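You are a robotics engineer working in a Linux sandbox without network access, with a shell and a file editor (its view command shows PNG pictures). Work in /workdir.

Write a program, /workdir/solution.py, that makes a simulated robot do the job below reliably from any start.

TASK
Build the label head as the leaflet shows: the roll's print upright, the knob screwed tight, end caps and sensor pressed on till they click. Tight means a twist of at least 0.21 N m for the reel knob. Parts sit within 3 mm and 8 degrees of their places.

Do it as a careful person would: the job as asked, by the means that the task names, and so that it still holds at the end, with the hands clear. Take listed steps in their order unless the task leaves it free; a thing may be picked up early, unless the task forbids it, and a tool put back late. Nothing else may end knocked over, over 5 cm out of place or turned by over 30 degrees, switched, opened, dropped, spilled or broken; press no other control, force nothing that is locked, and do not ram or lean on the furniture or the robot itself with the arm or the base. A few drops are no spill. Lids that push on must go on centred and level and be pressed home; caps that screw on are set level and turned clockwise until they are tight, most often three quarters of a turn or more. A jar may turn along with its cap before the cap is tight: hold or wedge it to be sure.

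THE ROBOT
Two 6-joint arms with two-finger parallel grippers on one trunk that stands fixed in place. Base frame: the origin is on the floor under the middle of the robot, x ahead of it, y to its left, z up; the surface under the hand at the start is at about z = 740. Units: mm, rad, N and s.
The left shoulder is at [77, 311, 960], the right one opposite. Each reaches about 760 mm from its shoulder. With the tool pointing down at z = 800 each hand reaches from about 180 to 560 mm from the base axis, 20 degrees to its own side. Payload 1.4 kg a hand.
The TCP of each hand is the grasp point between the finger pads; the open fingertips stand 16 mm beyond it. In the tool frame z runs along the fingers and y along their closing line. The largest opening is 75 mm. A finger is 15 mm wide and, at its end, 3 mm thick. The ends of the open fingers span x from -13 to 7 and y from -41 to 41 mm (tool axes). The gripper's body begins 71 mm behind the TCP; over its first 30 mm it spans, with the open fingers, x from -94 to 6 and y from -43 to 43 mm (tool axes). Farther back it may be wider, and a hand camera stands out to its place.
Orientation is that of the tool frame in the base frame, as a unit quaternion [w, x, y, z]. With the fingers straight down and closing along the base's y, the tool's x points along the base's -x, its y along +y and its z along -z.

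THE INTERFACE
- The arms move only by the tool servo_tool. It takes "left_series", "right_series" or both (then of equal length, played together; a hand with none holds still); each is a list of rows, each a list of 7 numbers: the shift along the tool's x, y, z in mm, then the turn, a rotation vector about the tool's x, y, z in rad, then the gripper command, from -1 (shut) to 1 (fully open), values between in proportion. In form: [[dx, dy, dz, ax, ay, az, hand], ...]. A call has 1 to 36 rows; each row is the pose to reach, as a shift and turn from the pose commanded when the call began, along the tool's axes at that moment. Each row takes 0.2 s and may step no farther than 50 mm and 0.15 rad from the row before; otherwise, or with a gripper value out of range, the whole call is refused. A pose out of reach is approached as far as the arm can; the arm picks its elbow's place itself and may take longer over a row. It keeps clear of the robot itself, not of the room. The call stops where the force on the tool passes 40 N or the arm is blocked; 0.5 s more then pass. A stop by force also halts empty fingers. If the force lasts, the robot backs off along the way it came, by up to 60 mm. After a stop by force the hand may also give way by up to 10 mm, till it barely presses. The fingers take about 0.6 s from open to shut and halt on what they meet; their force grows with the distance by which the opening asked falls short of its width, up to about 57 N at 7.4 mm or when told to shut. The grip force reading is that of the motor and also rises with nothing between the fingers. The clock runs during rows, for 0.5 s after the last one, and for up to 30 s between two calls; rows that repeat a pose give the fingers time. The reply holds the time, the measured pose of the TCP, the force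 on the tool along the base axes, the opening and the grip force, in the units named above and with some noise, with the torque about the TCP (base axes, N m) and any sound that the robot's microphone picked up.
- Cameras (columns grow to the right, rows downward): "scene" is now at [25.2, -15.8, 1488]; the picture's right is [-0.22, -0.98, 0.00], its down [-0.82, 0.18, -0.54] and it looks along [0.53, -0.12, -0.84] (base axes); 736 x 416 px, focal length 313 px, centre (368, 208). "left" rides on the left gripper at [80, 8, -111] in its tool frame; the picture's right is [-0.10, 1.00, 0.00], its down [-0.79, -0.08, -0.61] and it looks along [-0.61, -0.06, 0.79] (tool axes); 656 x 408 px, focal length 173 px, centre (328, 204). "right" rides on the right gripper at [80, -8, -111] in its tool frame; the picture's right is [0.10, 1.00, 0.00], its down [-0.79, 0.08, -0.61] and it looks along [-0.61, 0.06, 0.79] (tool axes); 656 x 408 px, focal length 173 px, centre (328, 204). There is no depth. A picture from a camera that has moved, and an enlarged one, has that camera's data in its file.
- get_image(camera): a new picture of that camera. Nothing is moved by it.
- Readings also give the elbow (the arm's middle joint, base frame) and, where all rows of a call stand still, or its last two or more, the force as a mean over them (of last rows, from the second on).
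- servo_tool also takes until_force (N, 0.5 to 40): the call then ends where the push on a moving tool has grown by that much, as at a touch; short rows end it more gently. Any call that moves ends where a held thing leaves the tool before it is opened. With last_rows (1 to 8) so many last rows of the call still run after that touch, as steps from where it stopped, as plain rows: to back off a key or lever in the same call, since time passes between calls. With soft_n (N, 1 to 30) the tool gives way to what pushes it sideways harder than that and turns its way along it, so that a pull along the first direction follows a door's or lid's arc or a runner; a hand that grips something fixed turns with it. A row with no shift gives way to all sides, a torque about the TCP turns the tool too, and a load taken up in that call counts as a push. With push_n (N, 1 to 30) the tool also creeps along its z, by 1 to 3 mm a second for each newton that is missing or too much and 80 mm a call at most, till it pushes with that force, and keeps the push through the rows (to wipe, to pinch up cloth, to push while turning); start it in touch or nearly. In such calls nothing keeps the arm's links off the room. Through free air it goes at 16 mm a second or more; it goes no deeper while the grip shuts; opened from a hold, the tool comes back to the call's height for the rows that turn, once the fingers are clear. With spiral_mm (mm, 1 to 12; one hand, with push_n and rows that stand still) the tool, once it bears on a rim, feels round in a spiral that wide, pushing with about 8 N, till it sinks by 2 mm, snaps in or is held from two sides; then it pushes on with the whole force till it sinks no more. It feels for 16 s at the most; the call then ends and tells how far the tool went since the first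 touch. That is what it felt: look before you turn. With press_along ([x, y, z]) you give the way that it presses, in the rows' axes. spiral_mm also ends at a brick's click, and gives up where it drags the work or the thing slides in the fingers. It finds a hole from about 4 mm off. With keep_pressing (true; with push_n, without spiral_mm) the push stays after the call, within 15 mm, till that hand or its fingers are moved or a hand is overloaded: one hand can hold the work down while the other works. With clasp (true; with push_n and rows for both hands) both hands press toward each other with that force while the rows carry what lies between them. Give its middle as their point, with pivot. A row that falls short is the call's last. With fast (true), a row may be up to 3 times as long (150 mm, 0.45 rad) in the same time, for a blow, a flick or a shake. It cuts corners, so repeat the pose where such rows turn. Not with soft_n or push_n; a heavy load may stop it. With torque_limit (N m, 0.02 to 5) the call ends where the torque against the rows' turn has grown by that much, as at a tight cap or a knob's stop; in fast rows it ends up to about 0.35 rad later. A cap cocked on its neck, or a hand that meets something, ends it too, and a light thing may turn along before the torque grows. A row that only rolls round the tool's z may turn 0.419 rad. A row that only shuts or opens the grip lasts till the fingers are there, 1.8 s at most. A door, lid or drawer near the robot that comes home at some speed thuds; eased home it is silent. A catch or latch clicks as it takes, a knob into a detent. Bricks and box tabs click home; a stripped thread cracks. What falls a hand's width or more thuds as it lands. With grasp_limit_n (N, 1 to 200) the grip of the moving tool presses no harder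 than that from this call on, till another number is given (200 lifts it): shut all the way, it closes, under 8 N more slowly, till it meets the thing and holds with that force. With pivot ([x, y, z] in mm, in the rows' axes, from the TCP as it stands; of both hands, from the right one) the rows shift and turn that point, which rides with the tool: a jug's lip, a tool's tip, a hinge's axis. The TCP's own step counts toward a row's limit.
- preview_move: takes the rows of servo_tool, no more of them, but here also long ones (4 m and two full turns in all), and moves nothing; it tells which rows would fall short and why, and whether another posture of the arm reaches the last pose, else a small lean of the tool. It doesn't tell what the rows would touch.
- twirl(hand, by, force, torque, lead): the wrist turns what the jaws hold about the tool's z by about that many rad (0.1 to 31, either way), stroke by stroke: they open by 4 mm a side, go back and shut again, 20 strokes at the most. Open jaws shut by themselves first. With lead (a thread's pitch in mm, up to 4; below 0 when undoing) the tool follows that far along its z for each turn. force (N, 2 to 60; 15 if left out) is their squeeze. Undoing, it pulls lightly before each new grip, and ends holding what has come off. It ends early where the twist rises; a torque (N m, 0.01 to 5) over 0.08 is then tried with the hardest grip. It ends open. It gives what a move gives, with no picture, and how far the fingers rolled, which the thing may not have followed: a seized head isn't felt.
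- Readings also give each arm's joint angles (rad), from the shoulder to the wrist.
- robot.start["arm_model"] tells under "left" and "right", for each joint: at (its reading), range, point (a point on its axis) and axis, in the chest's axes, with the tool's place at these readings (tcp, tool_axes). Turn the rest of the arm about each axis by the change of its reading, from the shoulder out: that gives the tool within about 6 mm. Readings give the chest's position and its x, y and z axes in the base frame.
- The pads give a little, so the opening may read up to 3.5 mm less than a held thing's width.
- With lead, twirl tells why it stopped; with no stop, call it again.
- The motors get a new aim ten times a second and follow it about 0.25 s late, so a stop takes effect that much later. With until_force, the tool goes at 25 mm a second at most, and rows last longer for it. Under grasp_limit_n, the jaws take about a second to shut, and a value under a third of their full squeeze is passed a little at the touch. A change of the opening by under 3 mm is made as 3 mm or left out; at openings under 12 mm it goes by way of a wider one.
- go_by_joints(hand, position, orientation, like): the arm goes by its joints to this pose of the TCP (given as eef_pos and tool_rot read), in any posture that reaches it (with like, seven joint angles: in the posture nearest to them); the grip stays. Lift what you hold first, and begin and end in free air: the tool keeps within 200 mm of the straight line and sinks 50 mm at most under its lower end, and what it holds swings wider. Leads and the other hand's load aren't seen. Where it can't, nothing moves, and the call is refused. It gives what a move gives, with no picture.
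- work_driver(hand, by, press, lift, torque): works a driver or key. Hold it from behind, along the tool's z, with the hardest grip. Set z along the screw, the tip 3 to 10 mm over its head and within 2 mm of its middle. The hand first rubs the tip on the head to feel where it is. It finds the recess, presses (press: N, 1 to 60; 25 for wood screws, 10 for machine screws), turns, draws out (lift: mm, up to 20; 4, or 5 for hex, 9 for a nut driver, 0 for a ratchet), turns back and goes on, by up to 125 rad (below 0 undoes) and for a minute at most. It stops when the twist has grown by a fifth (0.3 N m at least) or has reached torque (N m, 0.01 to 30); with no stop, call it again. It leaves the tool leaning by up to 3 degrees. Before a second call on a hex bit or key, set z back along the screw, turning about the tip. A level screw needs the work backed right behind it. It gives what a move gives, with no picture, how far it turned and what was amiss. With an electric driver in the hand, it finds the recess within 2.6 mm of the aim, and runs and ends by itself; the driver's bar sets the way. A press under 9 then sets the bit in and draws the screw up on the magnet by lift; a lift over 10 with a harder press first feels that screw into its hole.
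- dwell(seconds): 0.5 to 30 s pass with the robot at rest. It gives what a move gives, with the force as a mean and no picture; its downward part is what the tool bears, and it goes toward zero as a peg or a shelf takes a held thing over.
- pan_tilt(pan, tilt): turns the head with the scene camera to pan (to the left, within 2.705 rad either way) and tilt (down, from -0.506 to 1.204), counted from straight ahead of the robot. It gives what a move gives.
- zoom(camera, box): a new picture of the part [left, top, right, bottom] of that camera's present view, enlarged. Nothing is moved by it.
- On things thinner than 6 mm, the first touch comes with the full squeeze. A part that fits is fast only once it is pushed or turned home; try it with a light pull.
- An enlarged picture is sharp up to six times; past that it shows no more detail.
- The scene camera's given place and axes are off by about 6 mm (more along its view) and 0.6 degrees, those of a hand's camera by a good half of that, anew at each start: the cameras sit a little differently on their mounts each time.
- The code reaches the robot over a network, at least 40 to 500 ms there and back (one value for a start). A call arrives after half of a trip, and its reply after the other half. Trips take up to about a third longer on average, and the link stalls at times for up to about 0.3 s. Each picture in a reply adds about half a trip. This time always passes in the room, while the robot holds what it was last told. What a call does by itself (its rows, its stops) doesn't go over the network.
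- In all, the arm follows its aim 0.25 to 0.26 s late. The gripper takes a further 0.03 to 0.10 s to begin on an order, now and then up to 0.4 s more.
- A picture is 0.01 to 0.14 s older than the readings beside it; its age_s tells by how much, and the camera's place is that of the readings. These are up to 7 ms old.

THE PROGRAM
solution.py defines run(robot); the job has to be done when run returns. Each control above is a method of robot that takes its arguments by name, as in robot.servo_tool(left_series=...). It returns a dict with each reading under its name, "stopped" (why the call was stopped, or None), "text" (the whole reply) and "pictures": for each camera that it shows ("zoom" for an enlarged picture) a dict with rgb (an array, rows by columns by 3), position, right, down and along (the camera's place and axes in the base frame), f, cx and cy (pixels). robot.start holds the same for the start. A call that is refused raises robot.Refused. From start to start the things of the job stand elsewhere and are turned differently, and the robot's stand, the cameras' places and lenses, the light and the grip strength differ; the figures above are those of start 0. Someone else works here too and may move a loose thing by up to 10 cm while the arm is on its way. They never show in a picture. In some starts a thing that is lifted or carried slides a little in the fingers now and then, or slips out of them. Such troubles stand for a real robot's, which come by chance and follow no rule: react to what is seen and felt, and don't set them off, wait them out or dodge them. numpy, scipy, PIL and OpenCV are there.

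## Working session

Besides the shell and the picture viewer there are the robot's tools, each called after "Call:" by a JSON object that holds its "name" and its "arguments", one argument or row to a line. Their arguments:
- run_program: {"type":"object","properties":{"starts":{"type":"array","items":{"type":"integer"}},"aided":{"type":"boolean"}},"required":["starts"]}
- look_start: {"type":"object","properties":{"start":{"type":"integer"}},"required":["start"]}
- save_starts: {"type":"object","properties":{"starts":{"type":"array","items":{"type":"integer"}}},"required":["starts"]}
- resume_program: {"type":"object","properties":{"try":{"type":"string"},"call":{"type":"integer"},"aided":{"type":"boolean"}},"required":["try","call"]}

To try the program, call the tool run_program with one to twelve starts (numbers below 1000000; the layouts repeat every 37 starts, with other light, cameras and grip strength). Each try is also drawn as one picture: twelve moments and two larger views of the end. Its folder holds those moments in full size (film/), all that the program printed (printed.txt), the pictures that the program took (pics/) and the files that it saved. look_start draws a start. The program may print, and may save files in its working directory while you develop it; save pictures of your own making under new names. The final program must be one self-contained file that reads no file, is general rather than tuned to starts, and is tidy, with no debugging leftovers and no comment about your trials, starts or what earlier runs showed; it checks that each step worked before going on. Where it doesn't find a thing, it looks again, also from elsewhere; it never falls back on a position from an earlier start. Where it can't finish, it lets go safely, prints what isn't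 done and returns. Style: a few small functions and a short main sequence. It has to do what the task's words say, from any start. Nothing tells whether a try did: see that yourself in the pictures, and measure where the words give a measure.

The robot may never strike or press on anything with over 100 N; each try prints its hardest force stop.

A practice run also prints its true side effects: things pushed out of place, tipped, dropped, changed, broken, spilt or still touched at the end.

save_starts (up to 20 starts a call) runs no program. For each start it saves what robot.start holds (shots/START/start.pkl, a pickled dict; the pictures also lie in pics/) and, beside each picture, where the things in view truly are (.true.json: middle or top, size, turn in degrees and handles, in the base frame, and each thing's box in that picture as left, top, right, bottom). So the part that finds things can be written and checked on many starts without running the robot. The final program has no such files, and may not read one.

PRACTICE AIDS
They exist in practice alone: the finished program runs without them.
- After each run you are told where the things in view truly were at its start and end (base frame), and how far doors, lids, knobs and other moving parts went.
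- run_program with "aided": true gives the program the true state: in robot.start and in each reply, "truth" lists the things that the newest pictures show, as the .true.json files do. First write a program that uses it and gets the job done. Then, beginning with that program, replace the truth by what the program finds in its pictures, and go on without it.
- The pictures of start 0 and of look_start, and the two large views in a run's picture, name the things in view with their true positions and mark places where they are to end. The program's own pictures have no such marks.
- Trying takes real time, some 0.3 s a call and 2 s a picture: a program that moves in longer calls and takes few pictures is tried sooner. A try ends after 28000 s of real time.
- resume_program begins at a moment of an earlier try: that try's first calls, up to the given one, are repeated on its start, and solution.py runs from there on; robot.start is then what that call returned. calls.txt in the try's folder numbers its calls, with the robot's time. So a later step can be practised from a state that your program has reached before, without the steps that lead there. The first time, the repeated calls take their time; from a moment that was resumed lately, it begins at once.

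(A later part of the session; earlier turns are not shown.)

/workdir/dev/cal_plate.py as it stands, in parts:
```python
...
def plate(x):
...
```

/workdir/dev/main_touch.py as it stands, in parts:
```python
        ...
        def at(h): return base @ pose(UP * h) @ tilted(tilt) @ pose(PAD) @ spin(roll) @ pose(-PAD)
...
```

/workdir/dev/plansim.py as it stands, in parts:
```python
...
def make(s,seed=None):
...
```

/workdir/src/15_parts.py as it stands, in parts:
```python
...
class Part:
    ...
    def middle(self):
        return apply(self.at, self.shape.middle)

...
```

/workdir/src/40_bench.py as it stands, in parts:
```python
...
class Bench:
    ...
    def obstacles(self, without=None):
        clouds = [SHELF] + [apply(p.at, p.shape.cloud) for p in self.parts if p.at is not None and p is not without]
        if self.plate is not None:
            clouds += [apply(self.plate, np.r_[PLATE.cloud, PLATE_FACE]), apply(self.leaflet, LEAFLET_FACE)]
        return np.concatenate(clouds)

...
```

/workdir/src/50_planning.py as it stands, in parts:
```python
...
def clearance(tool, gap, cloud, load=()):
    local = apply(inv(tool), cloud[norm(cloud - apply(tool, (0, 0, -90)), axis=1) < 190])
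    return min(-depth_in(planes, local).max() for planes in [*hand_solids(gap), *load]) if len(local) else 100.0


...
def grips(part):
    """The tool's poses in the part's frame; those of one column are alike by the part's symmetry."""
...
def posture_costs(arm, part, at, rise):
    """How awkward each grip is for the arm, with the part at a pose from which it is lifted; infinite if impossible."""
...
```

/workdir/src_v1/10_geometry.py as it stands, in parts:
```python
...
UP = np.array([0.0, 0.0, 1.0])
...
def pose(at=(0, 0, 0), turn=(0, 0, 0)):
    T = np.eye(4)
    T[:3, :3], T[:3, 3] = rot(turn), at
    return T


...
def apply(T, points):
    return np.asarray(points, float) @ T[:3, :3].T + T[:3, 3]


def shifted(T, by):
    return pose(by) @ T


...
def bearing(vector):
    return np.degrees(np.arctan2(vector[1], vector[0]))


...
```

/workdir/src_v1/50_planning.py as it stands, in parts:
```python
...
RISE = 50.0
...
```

```bash
cd /workdir; cat src/55_calibration.py src/60_handling.py src/65_screwing.py src/70_main.py; cat dev/plansim.py
```

```text
# ---------------------------------------------------------------- calibrating an arm against the plate

ERROR_SPREAD = np.r_[np.radians([1.2, 1.2, 1.5, 3, 3, 3.5]), 8, 8, 2, np.radians([0.4] * 3), [3.5] * 3]
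# heading from the line between shoulder and plate, lean, and how far short of the plate and to its left the hand stays
CALIBRATION_POSES = [(0, 12, 120, 0), (-65, 0, 60, -30), (-50, 35, 130, 0), (0, 35, 90, 0), (0, 0, 20, 0),
                     (50, 35, 130, 0), (75, 0, 60, 30)]


def calibrate(bench, arm):
    """Looks at the plate from several sides and fits the errors of the arm's readings to what the camera shows."""
    sightings = []

    def misfit(scaled):
        errors = scaled * ERROR_SPREAD
        offsets = [seen @ inv(arm.true_camera(reading, errors)) @ bench.plate for reading, seen in sightings]
        offsets = [inv(bench.plate) @ T for T in offsets]
        return np.concatenate([scaled] + [np.r_[rotvec(T) / 0.003, T[:3, 3] / 0.8] for T in offsets])

    line_up = bearing(bench.plate[:3, 3] - arm.base)
    for turn, lean, short, left in CALIBRATION_POSES:
        tool = spin(line_up + turn, bench.plate[:3, 3]) @ pose((-short, left, 0)) @ tilted(lean)
        level = 860 if sightings else 890
        options = (T for pull in range(0, 300, 30) for T in raised(arm, shifted(tool, apply(spin(line_up), (-pull, 0, 0))), level))
        goal = next((T for T in options if clearance(T, round(OPEN), bench.obstacles()) > 25), None)
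        if goal is None:
            continue
        travel(bench, arm, goal, rest=1)
        view = arm.look()
        spread = doubt(3.0, 6) if not sightings else doubt(2.0, 5)
        seen, borne = fit([view], PLATE, bench.plate, spread, view.camera[:3, 3])
        seen, borne = fit([view], PLATE, seen, spread, view.camera[:3, 3], rough=False)
        print("  cal", arm.name, goal[:3, 3].round(), round(borne, 2), (seen[:3, 3] - bench.plate[:3, 3]).round(1))  #DBG
        if borne > 0.65:
            sightings.append((arm.reading, bench.plate @ inv(seen) @ view.camera))
            arm.errors = least_squares(misfit, arm.errors / ERROR_SPREAD, loss="soft_l1", f_scale=2).x * ERROR_SPREAD
    print("  errors", np.degrees(arm.errors[:6]).round(1), arm.errors[6:9].round(1), np.degrees(arm.errors[9:12]).round(1), arm.errors[12:].round(1), misfit(arm.errors / ERROR_SPREAD)[15:].std().round(2))  #DBG
    if len(sightings) < 3:
        raise Trouble(f"the {arm.name} hand's camera does not find the plate")
    park(bench, arm)


# ---------------------------------------------------------------- taking and setting down

def settle(arm, goal, within, step=10.0):
    """Goes to a pose, and makes up for what the soft joints fall short."""
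    for _ in range(3):
        arm.move(goal, step, rest=1)
        print("    settle", (arm.tool - goal)[:3, 3].round(2), np.degrees(rotvec(inv(goal) @ arm.tool)).round(2), arm.force)  #DBG
        if norm((arm.tool - goal)[:3, 3] * (1, 1, 0.6)) < within:
            return


def sight_loose(arm, part):
    """Fits the pose of a loose part to the hand's picture of it."""
    view = arm.look(part.middle, part.shape.radius + 30)
    at, borne = fit([view], part.shape, part.at, doubt((0.3, 0.3, 5), (5, 5, 1.5)))
    at, borne = fit([view], part.shape, at, doubt((0.3, 0.3, 3), (2, 2, 1.5)), rough=False)
    print("  loose", part.name, (at[:3, 3] - part.at[:3, 3]).round(1), round(borne, 2))  #DBG
    snap("loose", view, [(part.shape, at)])  #DBG
    if borne < 0.55:
        part.at = None
        raise Trouble("it is no longer where it was")
    part.at = at


def close_up(arm):
    shape = arm.load.shape
    return arm.look(apply(arm.held, shape.middle - 5 * UP), max(shape.radius, shape.height / 2) + 16)


def sight_held(arm, view):
    """Fits the pose of the held part in the hand to a picture; it may have slid."""
    shape, pads = arm.load.shape, apply(arm.tool, PAD)
    steady, slid = doubt((0.5, 1.5, 0.5), (2, 1.5, 2), arm.tool), doubt((0.5, 8, 0.5), (4, 1, 5), arm.tool)
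    at, borne = fit([view], shape, arm.held, steady, pads, rough=False)
    other, better = fit([view], shape, fit([view], shape, arm.held, slid, pads)[0], steady, pads, rough=False)
    if better > borne + 0.08:
        at, borne = other, better
    change = inv(arm.tool) @ at @ arm.grip  #DBG
    print("  held", arm.load.name, apply(change, PAD).round(2) - PAD, np.degrees(rotvec(change)).round(2), round(borne, 2), round(better, 2))  #DBG
    snap("held", view, [(shape, at)])  #DBG
    arm.grip = inv(at) @ arm.tool
    if borne < 0.4:
        raise Trouble("it does not sit in the fingers as it should")


def pick(bench, arm, part, grip):
    width, arm.opening = part.width(grip), opening_for(part, grip)
    travel(bench, arm, shifted(part.at @ grip, UP * RISE), rest=1)
    sight_loose(arm, part)
    arm.move(shifted(part.at @ grip, UP * 20), 15)
    settle(arm, part.at @ grip, 1.5, 8)
    sight_loose(arm, part)
    arm.set_opening(0, grasp_limit_n=part.squeeze)
    print("  grip", round(width, 1), arm.gap)  #DBG
    grip, part.at = inv(part.at) @ arm.tool, None
    if abs(arm.gap - width + 1) > 3.5:
        raise Trouble("the fingers missed it")
    arm.load, arm.span = part, arm.gap
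    arm.grip = grip @ pose((0, apply(inv(grip), part.shape.middle)[1], 0))
    sight_held(arm, close_up(arm))
    arm.move(shifted(arm.tool, UP * RISE), 15)


def let_go(arm, rise):
    """Eases off, opens the fingers and lifts the hand."""
    arm.move(arm.tool, touching=True)
    arm.set_opening(arm.span + 14)
    arm.load.at, arm.load = arm.held, None
    arm.move(shifted(arm.tool, UP * rise), 12)


def put_down(bench, arm, target):
    travel(bench, arm, shifted(target @ arm.grip, UP * RISE), rest=1)
    sight_held(arm, close_up(arm))
    settle(arm, shifted(target @ arm.grip, UP * 8), 2, 12)
    arm.move(shifted(target @ arm.grip, -UP * 5), 3, touching=True)
    print("  down", arm.tool[:3, 3] - (target @ arm.grip)[:3, 3], arm.force)  #DBG
    part = arm.load
    let_go(arm, RISE)
    part.at = shifted(target, (part.at - target)[:3, 3] * (1, 1, 0))


def fingertips_on(bench, arm, part):
    """The least awkward way to set the shut fingertips on the part's top and draw it nearer: the tool's pose, the pull."""
    cloud, outward = bench.obstacles(part), bearing(part.middle - arm.base)
    for aside, tilt, roll in sorted(grid((0, -25, 25), range(30, 73, 6), (0, -90, 90)), key=lambda way: abs(way).sum()):
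        tool = spin(outward) @ tilted(tilt) @ spin(roll)
        height = part.corners[:, 2].max() - apply(tool, np.concatenate(hand_pieces(0)[:2]))[:, 2].min()
        tool = shifted(tool, np.r_[(part.middle - apply(tool, (1, 0, 14)))[:2], height])
        pull = apply(spin(outward + aside), (-55, 0, 0))
        stops = [shifted(tool, by) for by in (0 * UP, RISE * UP, pull / 2, pull)]
        room = min(norm(cloud - part.middle - share * pull, axis=1).min() for share in (0.5, 1)) - part.shape.radius
        if room > 8 and all(over_table(T, 0) and (arm.slack(T) > LEAST_SLACK).all() and clearance(T, 0, cloud) > 5 for T in stops):
            return tool, pull
    raise Trouble("it is out of reach")


def drag(bench, arm, part):
    """Draws a part that no grip reaches over the table, toward the arm."""
    tool, pull = fingertips_on(bench, arm, part)
    planned, arm.opening = part.middle, 0
    travel(bench, arm, shifted(tool, UP * RISE), rest=1)
    for height in (25, 6):
        settle(arm, shifted(tool, (part.middle - planned) * (1, 1, 0) + UP * height), 1.5)
        sight_loose(arm, part)
    tool = shifted(tool, (part.middle - planned) * (1, 1, 0))
    path = [shifted(tool, UP * height) for height in (4, 2, 0, -1, -2)] + [shifted(tool, pull * k / 16 - 2 * UP) for k in range(17)]
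    arm.follow([arm.pressing(T, min(k / 2, 2.5), T[:3, 3]) for k, T in enumerate(path)], touching=True)
    print("  dragged", (arm.tool - path[-1])[:3, 3], arm.force)  #DBG
    part.at = shifted(part.at, pull)
    arm.move(shifted(path[-1], UP * RISE), 12)


# ---------------------------------------------------------------- putting parts on the plate

def sight_plate(bench, arm, views, part, at):
    """The plate's pose as this hand sees it, past a part at a pose."""
    views = [copy(view) for view in views]
    for view in views:
        view.blinds = view.blinds + placed(part.shape.solids, at) + bench.mounted_solids(bench.plate)
    seen, borne = fit(views[:1], PLATE, bench.plate, doubt(0.5, 2.5), arm.tool[:3, 3])
    seen, borne = fit(views, PLATE, seen, doubt(0.5, 2.5), arm.tool[:3, 3], rough=False)
    print("  plate", (seen[:3, 3] - bench.plate[:3, 3]).round(2), np.degrees(rotvec(seen @ inv(bench.plate))).round(2), round(borne, 2))  #DBG
    snap("wide", views[0], [(PLATE, seen)])  #DBG
    if borne < 0.6:
        raise Trouble("the plate is no longer where it was")
    bench.move_plate(seen)
    return seen


def sight_both(bench, arm):
    views = [arm.look(), close_up(arm)]
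    sight_held(arm, views[1])
    return sight_plate(bench, arm, views, arm.load, arm.held)


def bear_down(arm, seat, heights, forces, radii=0.0):
    """Aims the held part at heights over its seat, pressing and circling; gives where its foot came to."""
    path = []
    for k, (height, force, radius) in enumerate(zip(*np.broadcast_arrays(heights, forces, radii))):
        foot = seat @ spin(0.6 * radius * np.sin(0.6 * k), (radius * np.cos(0.9 * k), radius * np.sin(0.9 * k), height))
        path.append(arm.pressing(foot @ arm.grip, force, foot[:3, 3]))
    arm.follow(path, touching=True)
    off = inv(seat) @ arm.held  #DBG
    print("  bear", round(height, 1), round(force, 1), off[:3, 3].round(2), np.degrees(rotvec(off)).round(2), arm.force, arm.clicked)  #DBG
    return (inv(seat) @ arm.held)[:3, 3]


def engage(bench, arm, on_plate):
    """Starts the held part on what takes it; gives its seat as this hand sees it."""
    over, rows = arm.load.over, np.arange(30)
    hover = pose(UP * (over + 4))
    seat = sight_both(bench, arm) @ on_plate
    for reach in (1.5, 2, 2.5, 2, 3, 2.5, 3.5, 4):
        settle(arm, seat @ hover @ arm.grip, 1.5, 8)
        seat = sight_both(bench, arm) @ on_plate
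        print("  off", (inv(seat @ hover) @ arm.held)[:3, 3], np.degrees(rotvec(inv(seat) @ arm.held)))  #DBG
        settle(arm, seat @ hover @ arm.grip, 1.0)
        foot = bear_down(arm, seat, over + np.maximum(3 - rows, -3), np.interp(rows, (6, 29), (0, 3)),
                            np.interp(rows, (3, 22, 29), (0, reach, 0)))
        if foot[2] < over - 2.7 and norm(foot[:2]) < 3.5:
            return seat
        arm.move(seat @ hover @ arm.grip, 5)
    raise Trouble("it does not go on")


def slide_home(arm, seat):
    foot = (inv(seat) @ arm.held)[:3, 3]
    for force in (3, 5, 8):
        if foot[2] > 3:
            foot = bear_down(arm, seat, np.linspace(foot[2], -1, int(foot[2] / 4) + 3), 0)
        foot = bear_down(arm, seat, max(foot[2] - 3, -1), np.linspace(1, force, 7), 1)
        if foot[2] < 4:
            return
    raise Trouble("it jams on its way down")


def click_home(arm, seat):
    """Presses harder and harder till the part is heard to snap in."""
    foot = (inv(seat) @ arm.held)[:3, 3]
    for force in range(6, 36, 3):
        foot = bear_down(arm, seat, foot[2], [force - 2, force - 1, force])
        if arm.clicked or norm(foot[:2]) > 6:
            break
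    bear_down(arm, seat, foot[2], np.r_[force + 2, force + 2, np.linspace(force, 0, 7)])
    if not arm.clicked:
        raise Trouble("it does not click")


def check_seated(bench, arm, part, on_plate):
    """Looks whether the part that was let go sits at its place."""
    views = [arm.look(), arm.look(part.middle, part.shape.radius + 30)]
    seat = sight_plate(bench, arm, views, part, bench.plate @ on_plate) @ on_plate
    views[1].blinds += [s for p in bench.parts if p.done and p.seat[:2] != part.seat[:2] for s in placed(p.shape.solids, p.at)]
    at, borne = fit(views[1:], part.shape, seat, doubt((0.5, 0.5, 2), (0.7, 0.7, 2)))
    print("  seated", part.name, (inv(seat) @ at)[:3, 3], np.degrees(rotvec(inv(seat) @ at)), round(borne, 2))  #DBG
    snap("seated", views[1], [(part.shape, at)])  #DBG
    if borne < 0.4 or norm((at - seat)[:3, 3]) > 3:
        part.at = at if borne > 0.4 else None
        raise Trouble("it does not sit at its place")
    part.done, part.at = True, bench.plate @ on_plate


def insert(bench, arm, target):
    part, on_plate = arm.load, inv(bench.plate) @ target
    travel(bench, arm, shifted(target @ arm.grip, UP * approach_height(part)), rest=1)
    arm.clicked = False
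    seat = engage(bench, arm, on_plate)
    if part.pitch:
        screw(bench, arm, seat)
    else:
        slide_home(arm, seat)
    if part.clicks:
        click_home(arm, seat)
    let_go(arm, min(approach_height(part) + 10, RISE))
    check_seated(bench, arm, part, on_plate)


# ---------------------------------------------------------------- screwing the knob on

TIGHT = 0.34  # N m; well over the 0.21 asked for, as the twist is felt only roughly


class Wrench:
    """A hand that swings about the knob's axis. Turns count anticlockwise from where it first held the knob."""

    def __init__(self, bench, arm, seat):
        held = inv(seat) @ arm.held
        self.arm, self.seat, self.height, self.turn = arm, seat, held[2, 3], 0.0
        self.grip = spin(bearing(held[:, 0])) @ arm.grip
        cloud = bench.obstacles(arm.load)
        self.cloud = cloud[norm(cloud[:, :2] - seat[:2, 3], axis=1) > 40]
        self.first, self.last = (self.farthest(way) for way in (5, -5))

    def knob(self, turn):
        return self.seat @ spin(turn, UP * self.height)

    def farthest(self, step):
        for turn in range(step, 48 * step, step):
            tool = self.knob(turn) @ self.grip
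            if (self.arm.slack(tool) < (0.1, 0.1, 0.15, 0.05, 0.1, 0.2)).any() or clearance(tool, 45, self.cloud) < 8:
                break
        return turn - step

    def swing(self, to, **options):
        """Swings to a turn, following the thread if the fingers are shut; gives whether it was stopped."""
        shut = self.arm.opening == 0
        knobs = [self.knob(turn) for turn in np.linspace(self.turn, to, int(abs(to - self.turn) / (7 if shut else 8)) + 2)]
        path = [self.arm.pressing(T @ self.grip, 1.0 * shut, T[:3, 3]) for T in knobs[1:]]
        stopped = self.arm.follow(path, touching=shut, **options)["stopped"]
        if stopped:
            middle = (self.turn + to) / 2
            to = middle + bearing((inv(self.knob(middle)) @ self.arm.tool @ inv(self.grip))[:, 0])
        self.height = max(0.0, self.height + shut * self.arm.load.pitch * (to - self.turn) / 360)
        self.turn = to
        return stopped

    def twist(self):
        arm = self.arm
        return (arm.torque + np.cross(arm.tool[:3, 3] - self.seat[:3, 3], arm.force) / 1000)[2]

    def tighten(self, idle):
        """Turns on in small steps for as long as the knob resists; gives whether it came tight."""
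        felt = []
        while self.turn > self.last - 3:
            self.swing(self.turn - 1.5)
            felt.append(self.twist() - idle)
            print("  tighten", round(self.turn, 1), round(bearing((inv(self.knob(self.turn)) @ self.arm.tool @ inv(self.grip))[:, 0]), 1), round(felt[-1], 2))  #DBG
            if len(felt) > 3 and np.mean(felt[-3:]) > TIGHT:
                return True
            if len(felt) > 6 and np.mean(felt[-4:]) < 0.05:
                break
        return False


def screw(bench, arm, seat):
    """Turns the knob down, stroke by stroke, till it is tight."""
    wrench, idle, turned = Wrench(bench, arm, seat), [0.04], 0
    print("  range", wrench.first, wrench.last)  #DBG
    while turned < 10 * 360:
        stopped = wrench.swing(wrench.last, torque_limit=0.15)
        print("  stroke", round(wrench.turn), round(wrench.height, 1), (inv(seat) @ arm.tool @ inv(wrench.grip))[:3, 3], round(wrench.twist(), 2), arm.force, arm.gap)  #DBG
        if not stopped:
            idle.append(wrench.twist())
        if (stopped or idle[-1] > np.median(idle) + 0.2) and wrench.tighten(np.median(idle)):
            return
        turned += max(wrench.first - wrench.turn, 15)
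        arm.move(arm.tool, touching=True)
        arm.set_opening(arm.span + 14)
        wrench.swing(wrench.first)
        arm.set_opening(0)
    raise Trouble("it does not come tight")


# ---------------------------------------------------------------- the job

def look_over(bench):
    """Finds the plate and the loose parts with the head's camera."""
    for arm in bench.arms:
        park(bench, arm)
    whole = bench.find_plate()
    bench.take_stock(whole)
    bench.seek(bench.head, whole)
    if bench.missing():
        bench.seek(bench.head, bench.sight_leaflet())


def look_around(bench):
    """Looks with the hands' cameras for the parts that the head's does not find."""
    for arm in bench.arms:
        for turn in (-35, 15):
            if bench.missing():
                travel(bench, arm, spin(turn * arm.side, arm.base) @ pose((430, 0, 0)) @ tilted(5), rest=1)
                bench.seek(arm, arm.look())
        park(bench, arm)


def back_off(bench, arm):
    """After a mishap: lifts the hand clear, and sets down what it still holds."""
    if arm.load is None:
        arm.set_opening(arm.gap + 14)
    arm.move(next(raised(arm, arm.tool, TABLE + 105), arm.tool), 10)
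    if arm.load:
        put_down(bench, arm, refuge(bench, arm))


def advance(bench, part):
    """Takes the part one step further: to its seat, else to a better place on the table."""
    step = plan(bench, part)
    arm = step[0] if step else min(bench.arms, key=lambda arm: norm(arm.base - part.middle))
    park(bench, bench.arms[arm is bench.arms[0]])
    try:
        if step:
            _, grip, goal, is_seat = step
            pick(bench, arm, part, grip)
            (insert if is_seat else put_down)(bench, arm, goal)
        else:
            drag(bench, arm, part)
    except (Trouble, bench.robot.Refused) as trouble:
        print(f"The {part.name}: {trouble}; trying again.")
        back_off(bench, arm)


def mount(bench, part):
    for _ in range(12):
        if part.at is None:
            look_around(bench)
        if part.at is not None:
            advance(bench, part)
        if part.done:
            return
        part.at = None
        look_over(bench)
    raise Trouble(f"the {part.name} could not be fitted")


def run(robot):
    bench = Bench(robot)
    try:
        look_over(bench)
        for arm in bench.arms:
            calibrate(bench, arm)
        look_around(bench)
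        for part in bench.parts:
            mount(bench, part)
    except Trouble as trouble:
        print(f"Stopped: {trouble}. Not fitted: {', '.join(p.name for p in bench.parts if not p.done)}.")
    for arm in bench.arms:
        park(bench, arm)
exec(open('/workdir/dev/sv.py').read())
import io,contextlib,time
START=pickle.load(open('/workdir/shots/0/start.pkl','rb'))
def make(s,seed=None):
    st=pickle.load(open(f'/workdir/dev/state{s}.pkl','rb')); b=Bench(Fake(START,[])); b.plate,b.leaflet=st['plate'],st['leaflet']
    for p,at in zip(b.parts,st['at']): p.at=at
    if seed is not None:
        rng=np.random.default_rng(seed)
        for p in b.parts:
            for _ in range(50):
                at=change_pose(np.r_[0,0,rng.uniform(-3.2,3.2),rng.uniform(-75,75,2),0],p.middle)@p.at; m=apply(at,p.shape.middle)
                if m[0]>220 and min(norm(m-(77,311*k,960)) for k in (1,-1))<750 and norm((b.obstacles(p)[len(SHELF):]-m)[:,:2],axis=1).min()>p.shape.radius+22 and apply(inv(b.leaflet),m)[0]<0: p.at=at; break
    return b
def refresh(b):
    bare=np.ones(len(MAP),np.uint8); bare[(MAP[:,0]<215)|(abs(MAP[:,1])>560)|(MAP[:,0]>b.leaflet[0,3]-30)]=0
    loc=apply(inv(b.plate),MAP); bare[(abs(loc[:,0])<140)&(abs(loc[:,1])<75)]=0
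    for p in b.parts: bare[norm((MAP-p.middle)[:,:2],axis=1)<p.shape.radius+5]=0
    b.free=cv2.distanceTransform(bare.reshape(MAP_SIZE),cv2.DIST_L2,3)*MAP_STEP
def simulate(b):
    out=[]
    for p in b.parts:
        o=''
        for k in range(6):
            refresh(b); buf=io.StringIO()
            with contextlib.redirect_stdout(buf): step=plan(b,p)
            if not step:
                arm=min(b.arms,key=lambda arm:norm(arm.base-p.middle)); d=norm((p.middle-arm.base)[:2])
                try: tool,pull=fingertips_on(b,arm,p)
                except Trouble: o+=f'FAIL:{p.name.split()[-1]}@{d:.0f}'; break
                p.at=shifted(p.at,pull); o+=f'DRAG:{p.name.split()[-1]}@{d:.0f}'; continue
            arm,grip,target,is_seat=step
            w=buf.getvalue().split(); o+=f"{arm.name[0]}{w[w.index('tilt')+1]}({float(w[w.index('cost')+1]):.0f})"
            p.at=target
            if is_seat: break
        p.done=True; p.at=b.plate@pose(p.seat); out.append(o)
    return ' '.join(out)
if __name__=='__main__':
    for a in sys.argv[1:]:
        s,*seed=map(int,a.split(':')); t0=time.time(); r=simulate(make(s,*seed)); print(a,f'{time.time()-t0:.0f}s',r,flush=True)
```

```bash
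cd /workdir; cat dev/sv.py; cat dev/core.py; cat dev/ed.py; cat dev/logwrap.py; cat dev/snap.py; (python dev/plansim.py 0 1 2 3 4 5 6 7 8 9 > /tmp/a.txt & python dev/plansim.py 10 11 12 13 14 15 16 17 18 19 > /tmp/b.txt; wait); cat /tmp/a.txt /tmp/b.txt
```

```text
exec(open('/workdir/dev/core.py').read())
exec(open('/workdir/dev/replay.py').read())
def survey_log(s): return load(16 if s<10 else 17,s)
def truth_of(L):
    T=[]
    for l in L:
        for t in l[2].get('truth',[]) or []:
            if not any(t['name']==u['name'] and norm(np.subtract(t['centre'],u['centre']))<3 for u in T): T.append(t)
    return T
import glob,sys
sys.path.insert(0,'/workdir/dev')
from lg import *
for _f in sorted(glob.glob('/workdir/src/*.py')): exec(compile(open(_f).read(),_f,'exec'))
def overlay(view,items,scale=1):
    im=cv2.resize(view.rgb,None,fx=scale,fy=scale,interpolation=cv2.INTER_CUBIC)
    for it in items:
        shape,T=it[:2]; col=it[2] if len(it)>2 else (255,0,255)
        pts,_=view.visible_edges(shape,T,500)
        for p in view.project(apply(T,pts)): cv2.circle(im,tuple(np.round(((p+.5)*scale-.5)*8).astype(int)),5,col,-1,cv2.LINE_AA,3)
    return im
def toolpose(o,h):
    q=o[h+'_tool_rot']; return pose(o[h+'_eef_pos'],Rotation.from_quat([*q[1:],q[0]]).as_rotvec())
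def truepose(t): return spin(t['yaw'],[t['centre'][0],t['centre'][1],740])
def sub(f,a,b,n=1):
    f='/workdir/src/'+f; s=open(f).read(); assert a in s,(f,a); open(f,'w').write(s.replace(a,b,n))
def swap(f,start,end,new):
    """Replaces from `start` up to (not including) `end`; end None = to the end of the file."""
    f='/workdir/src/'+f; s=open(f).read(); i=s.index(start); j=len(s) if end is None else s.index(end,i+1)
    open(f,'w').write(s[:i]+new+s[j:])

# ---- development logging ----
import pickle as _pickle, time as _time, os as _os
class _Log:
    def __init__(s, robot):
        s.r = robot; s.start = robot.start; s.Refused = robot.Refused; s.n = 0; s.old = []
        if "left" not in robot.start.get("pictures", {}):
            name, upto = open("/workdir/dev/resume.txt").read().split()
            f = open(f"/workdir/runs/{name}/log.pkl", "rb")
            s.old = [_pickle.load(f) for _ in range(int(upto) + 1)]
            s.start = s.old[0][2]
        s.f = open("log.pkl", "wb"); _pickle.dump(("start", {}, s.start, 0), s.f)
    def __getattr__(s, name):
        def call(**kw):
            t0 = _time.time()
            s.n += 1
            if s.n < len(s.old):
                assert s.old[s.n][0] == name, (s.n, name, s.old[s.n][0])
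                out = s.old[s.n][2]
                if s.n == len(s.old) - 1: print("=== LIVE FROM HERE")
            else:
                out = getattr(s.r, name)(**kw)
            _calls[0] = s.n
            _pickle.dump((name, kw, out, _time.time() - t0), s.f); s.f.flush()
            return out
        return call
_calls = [0]
_run = run
def run(robot):
    try:
        _run(_Log(robot))
    finally:
        print("cpu", _time.process_time()); print("." * 1500)

# ---- development pictures ----
np.set_printoptions(precision=2, suppress=True, linewidth=200)
_snaps = [0]
def snap(name, view, items, free=()):
    import copy
    im = view.rgb.copy()
    bare = copy.copy(view); bare.blinds = view.blinds[:6]
    for v, its, col in ((view, items, (255, 0, 255)), (bare, free, (255, 255, 0))):
        for shape, T in its:
            pts, _ = v.visible_edges(shape, T, 400)
            for p in v.project(apply(T, pts)):
                cv2.circle(im, tuple(np.round(p * 8).astype(int)), 4, col, -1, cv2.LINE_AA, 3)
    _snaps[0] += 1
    cv2.putText(im, f"{_snaps[0]} {name}", (4, 16), 0, 0.6, (255, 255, 255), 2)
    cv2.imwrite(f"snap_{_snaps[0]:03d}_{name}.jpg", im[..., ::-1])
    print("    snap", _snaps[0], name, "call", _calls[0])
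0 9s l24(9) l24(10) l24(8) l30(35) l-6(2)r18(6) l48(27) l36(17) r24(7) r30(11) r6(1) r0(0) r-39(29)
1 8s l30(11) l18(4) l18(4) l24(24) l51(41) l-6(2) r24(11)l30(11) r30(11) r36(16) r36(20) r18(7) r-39(30)
2 10s l0(0)r0(0) r24(7) r0(0) r18(14) r36(16) l24(7) r0(1) r0(1) r0(0) r0(1) r0(0) r48(16)r12(2)
3 8s r18(4) l0(0)r18(4) l0(0)r18(4) r36(28) r0(2) r18(4) r30(20) r-6(2) r0(0) r6(1) r0(0) r48(16)r12(2)
4 15s l0(0) l0(0) l0(0) l0(9) r18(4) l0(0) r18(4) r0(0) l30(12) r24(9) l36(18) r6(0)r-39(29)
5 10s l0(0) l0(0) l0(0) l0(9) l12(2) l0(0) r6(1) r0(0) r0(0) r0(1) l24(8) r-39(29)
6 9s l0(0) l0(0) l0(0) l6(11) l18(5) l0(0) r36(16) r24(7) r24(7) r30(12) r6(0) DRAG:sensor@664r54(20)l6(1)
7 8s l0(1) l0(0) l0(0) l0(9) l30(11) l18(4) r0(0) r24(7) r18(4) r6(1) r6(0) r48(16)r6(1)
8 8s r0(1) l24(7) r18(5) r24(19) r0(2) l18(5) r0(0) r0(6) r0(0) r12(2) r0(5) r-39(30)
9 9s l0(0) l0(0) l24(7) l0(9) l0(1) l0(0) r36(18) r0(0) r0(0) r0(1) r-6(0) r48(16)r12(2)
10 12s l30(11) l30(11) r0(0) l30(7)r6(9) l0(0)r24(7) l42(14)r0(2) r18(7) DRAG:cap@736r48(28) r42(37) r30(21) r36(24) r48(16)r24(7)
11 9s l42(21) l42(23) r36(17) l30(7)r30(34) r18(4) l30(10) r0(0) r12(3) r42(21) r0(1) r0(0) r-39(30)
12 11s l30(12) r24(7) l54(37) r42(36) l0(0)r18(6) l24(7) r24(8) r0(0) r0(0) r6(1) r0(0) r36(11)l-39(29)
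13 14s l24(7) l36(15) r18(4) l30(30) r12(2) l18(5) FAIL:cap@668 r0(0) r0(0) r0(1) r42(37) r0(0)r-39(29)
14 13s l0(0) l24(7) l0(0) l42(33) l18(6) l30(10) r0(0) r0(0) r24(7) r36(18) r51(39) r-36(31)
15 10s r18(4) l24(8) l24(7) r36(29) l36(24) r30(12) r30(11) r24(7) r0(0) r0(1) r0(0) r24(5)l-39(29)
16 12s r0(0) l18(4) l18(4) l18(19) r0(1) l24(7) r0(0) r0(0) r0(0) r6(1) r24(7) r18(4)l-39(30)
17 8s l0(1) l0(0) l24(9) l6(9) l24(8) l57(39) l18(4) r0(0)l0(0) l36(16) l24(8) l12(3) r-39(30)
18 12s l36(16) l-6(3) l-6(2) l12(15) r48(29) l0(0) r18(4) r0(0) r0(0) r6(1) r0(0) r24(5)r-39(29)
19 10s l42(21) r0(2) l24(8) r12(11) l0(0)r6(0) r12(4) r6(5) r0(0) r0(0) r0(1) r0(0) DRAG:sensor@574r-39(31)
```

```bash
cd /workdir; cat > /tmp/d13.py <<'E'
import sys; sys.argv=['x']
exec(open('/workdir/dev/plansim.py').read().split("if __name__")[0])
b=make(13)
print('plate',b.plate[:3,3].round(),bearing(b.plate[:,0]).round(),'leaflet',b.leaflet[:3,3].round(),bearing(b.leaflet[:,0]).round())
for p in b.parts: print(p.name,p.middle.round(),p.at[2,2].round(1),[round(norm((p.middle-a.base)[:2])) for a in b.arms], apply(inv(b.leaflet),p.middle).round())
for p in b.parts[:6]: p.done=True; p.at=b.plate@pose(p.seat)
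p=b.parts[6]
cloud=b.obstacles(p)
for arm in b.arms:
    c=posture_costs(arm,p,p.at,RISE); print(arm.name,np.isfinite(c).sum(), c.min())
    for r,cc in zip(*np.nonzero(np.isfinite(c))):
        tool=p.at@grips(p)[r,cc]; print('  ',round(np.degrees(np.arcsin(-tool[2,0]))),round(bearing(-tool[:,0])),round(c[r,cc],1),[round(clearance(shifted(tool,UP*l),34,cloud),1) for l in (0,50)])
E
python /tmp/d13.py; ls runs | tail -30; ls shots/13/pics
```

```text
plate [ 484. -117.  740.] -90.0 leaflet [ 749. -117.  740.] -2.0
reel hub [447. 146. 762.] 1.0 [417, 590] [-292.  252. -112.]
label roll [638.  84. 760.] 1.0 [617, 694] [-116.  197.  -32.]
reel disc [336. -31. 747.] 1.0 [431, 385] [-380.   71. -169.]
reel knob [639. 178. 748.] 1.0 [592, 751] [-113.  291.  -44.]
back guide roller [434.  49. 761.] 1.0 [450, 512] [-300.  154. -117.]
front guide roller [560.  85. 761.] 1.0 [544, 631] [-187.  195.  -65.]
back end cap [683. -60. 747.] 1.0 [720, 668] [-65.  54. -23.]
front end cap [ 540. -293.  747.] 1.0 [763, 480] [-186. -184.  -80.]
card core [ 466. -384.  761.] 1.0 [795, 415] [-256. -277.  -97.]
drive roller [ 333. -134.  760.] 1.0 [513, 320] [-385.  -32. -157.]
peel block [ 678. -131.  761.] 1.0 [753, 641] [-73. -17. -11.]
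gap sensor [ 479. -453.  749.] 0.0 [862, 446] [-237. -346. -101.]
left 0 inf
right 15 8.974718706501378
   51 -14 12.3 [np.float64(-14.0), np.float64(-1.6)]
   54 -14 11.8 [np.float64(-11.4), np.float64(-6.8)]
   48 1 9.3 [np.float64(-6.6), np.float64(-0.2)]
   51 1 10.1 [np.float64(-11.2), np.float64(0.2)]
   54 1 11.4 [np.float64(-12.3), np.float64(-7.6)]
   48 16 9.0 [np.float64(-8.7), np.float64(5.8)]
   51 16 10.1 [np.float64(-12.9), np.float64(-2.5)]
   54 16 11.4 [np.float64(-11.3), np.float64(-10.0)]
   48 31 9.0 [np.float64(-5.4), np.float64(11.3)]
   51 31 10.1 [np.float64(-5.4), np.float64(6.7)]
   54 31 11.4 [np.float64(-6.8), np.float64(5.3)]
   48 46 9.8 [np.float64(-5.8), np.float64(24.4)]
   51 46 10.2 [np.float64(-8.4), np.float64(24.4)]
   54 46 11.4 [np.float64(-9.7), np.float64(24.1)]
   54 61 13.8 [np.float64(-5.6), np.float64(32.9)]
012_start8
014_start8
015_start0
015_start1
015_start2
015_start3
015_start4
015_start5
016_start0
016_start1
016_start2
016_start3
016_start4
016_start5
016_start6
016_start7
016_start8
016_start9
017_start10
017_start11
017_start12
017_start13
017_start14
017_start15
017_start16
017_start17
017_start18
017_start19
018_start10
019_start10
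000_left.json
000_left.png
000_left.true.json
000_right.json
000_right.png
000_right.true.json
000_scene.json
000_scene.png
000_scene.true.json
```

```bash
cd /workdir; cat > /tmp/v.py <<'E'
import cv2
im=cv2.imread('/workdir/shots/13/pics/000_scene.png'); cv2.imwrite('/workdir/pics/a.png',cv2.resize(im,None,fx=1.8,fy=1.8,interpolation=cv2.INTER_CUBIC))
E
python /tmp/v.py
```

```text
(no output)
```

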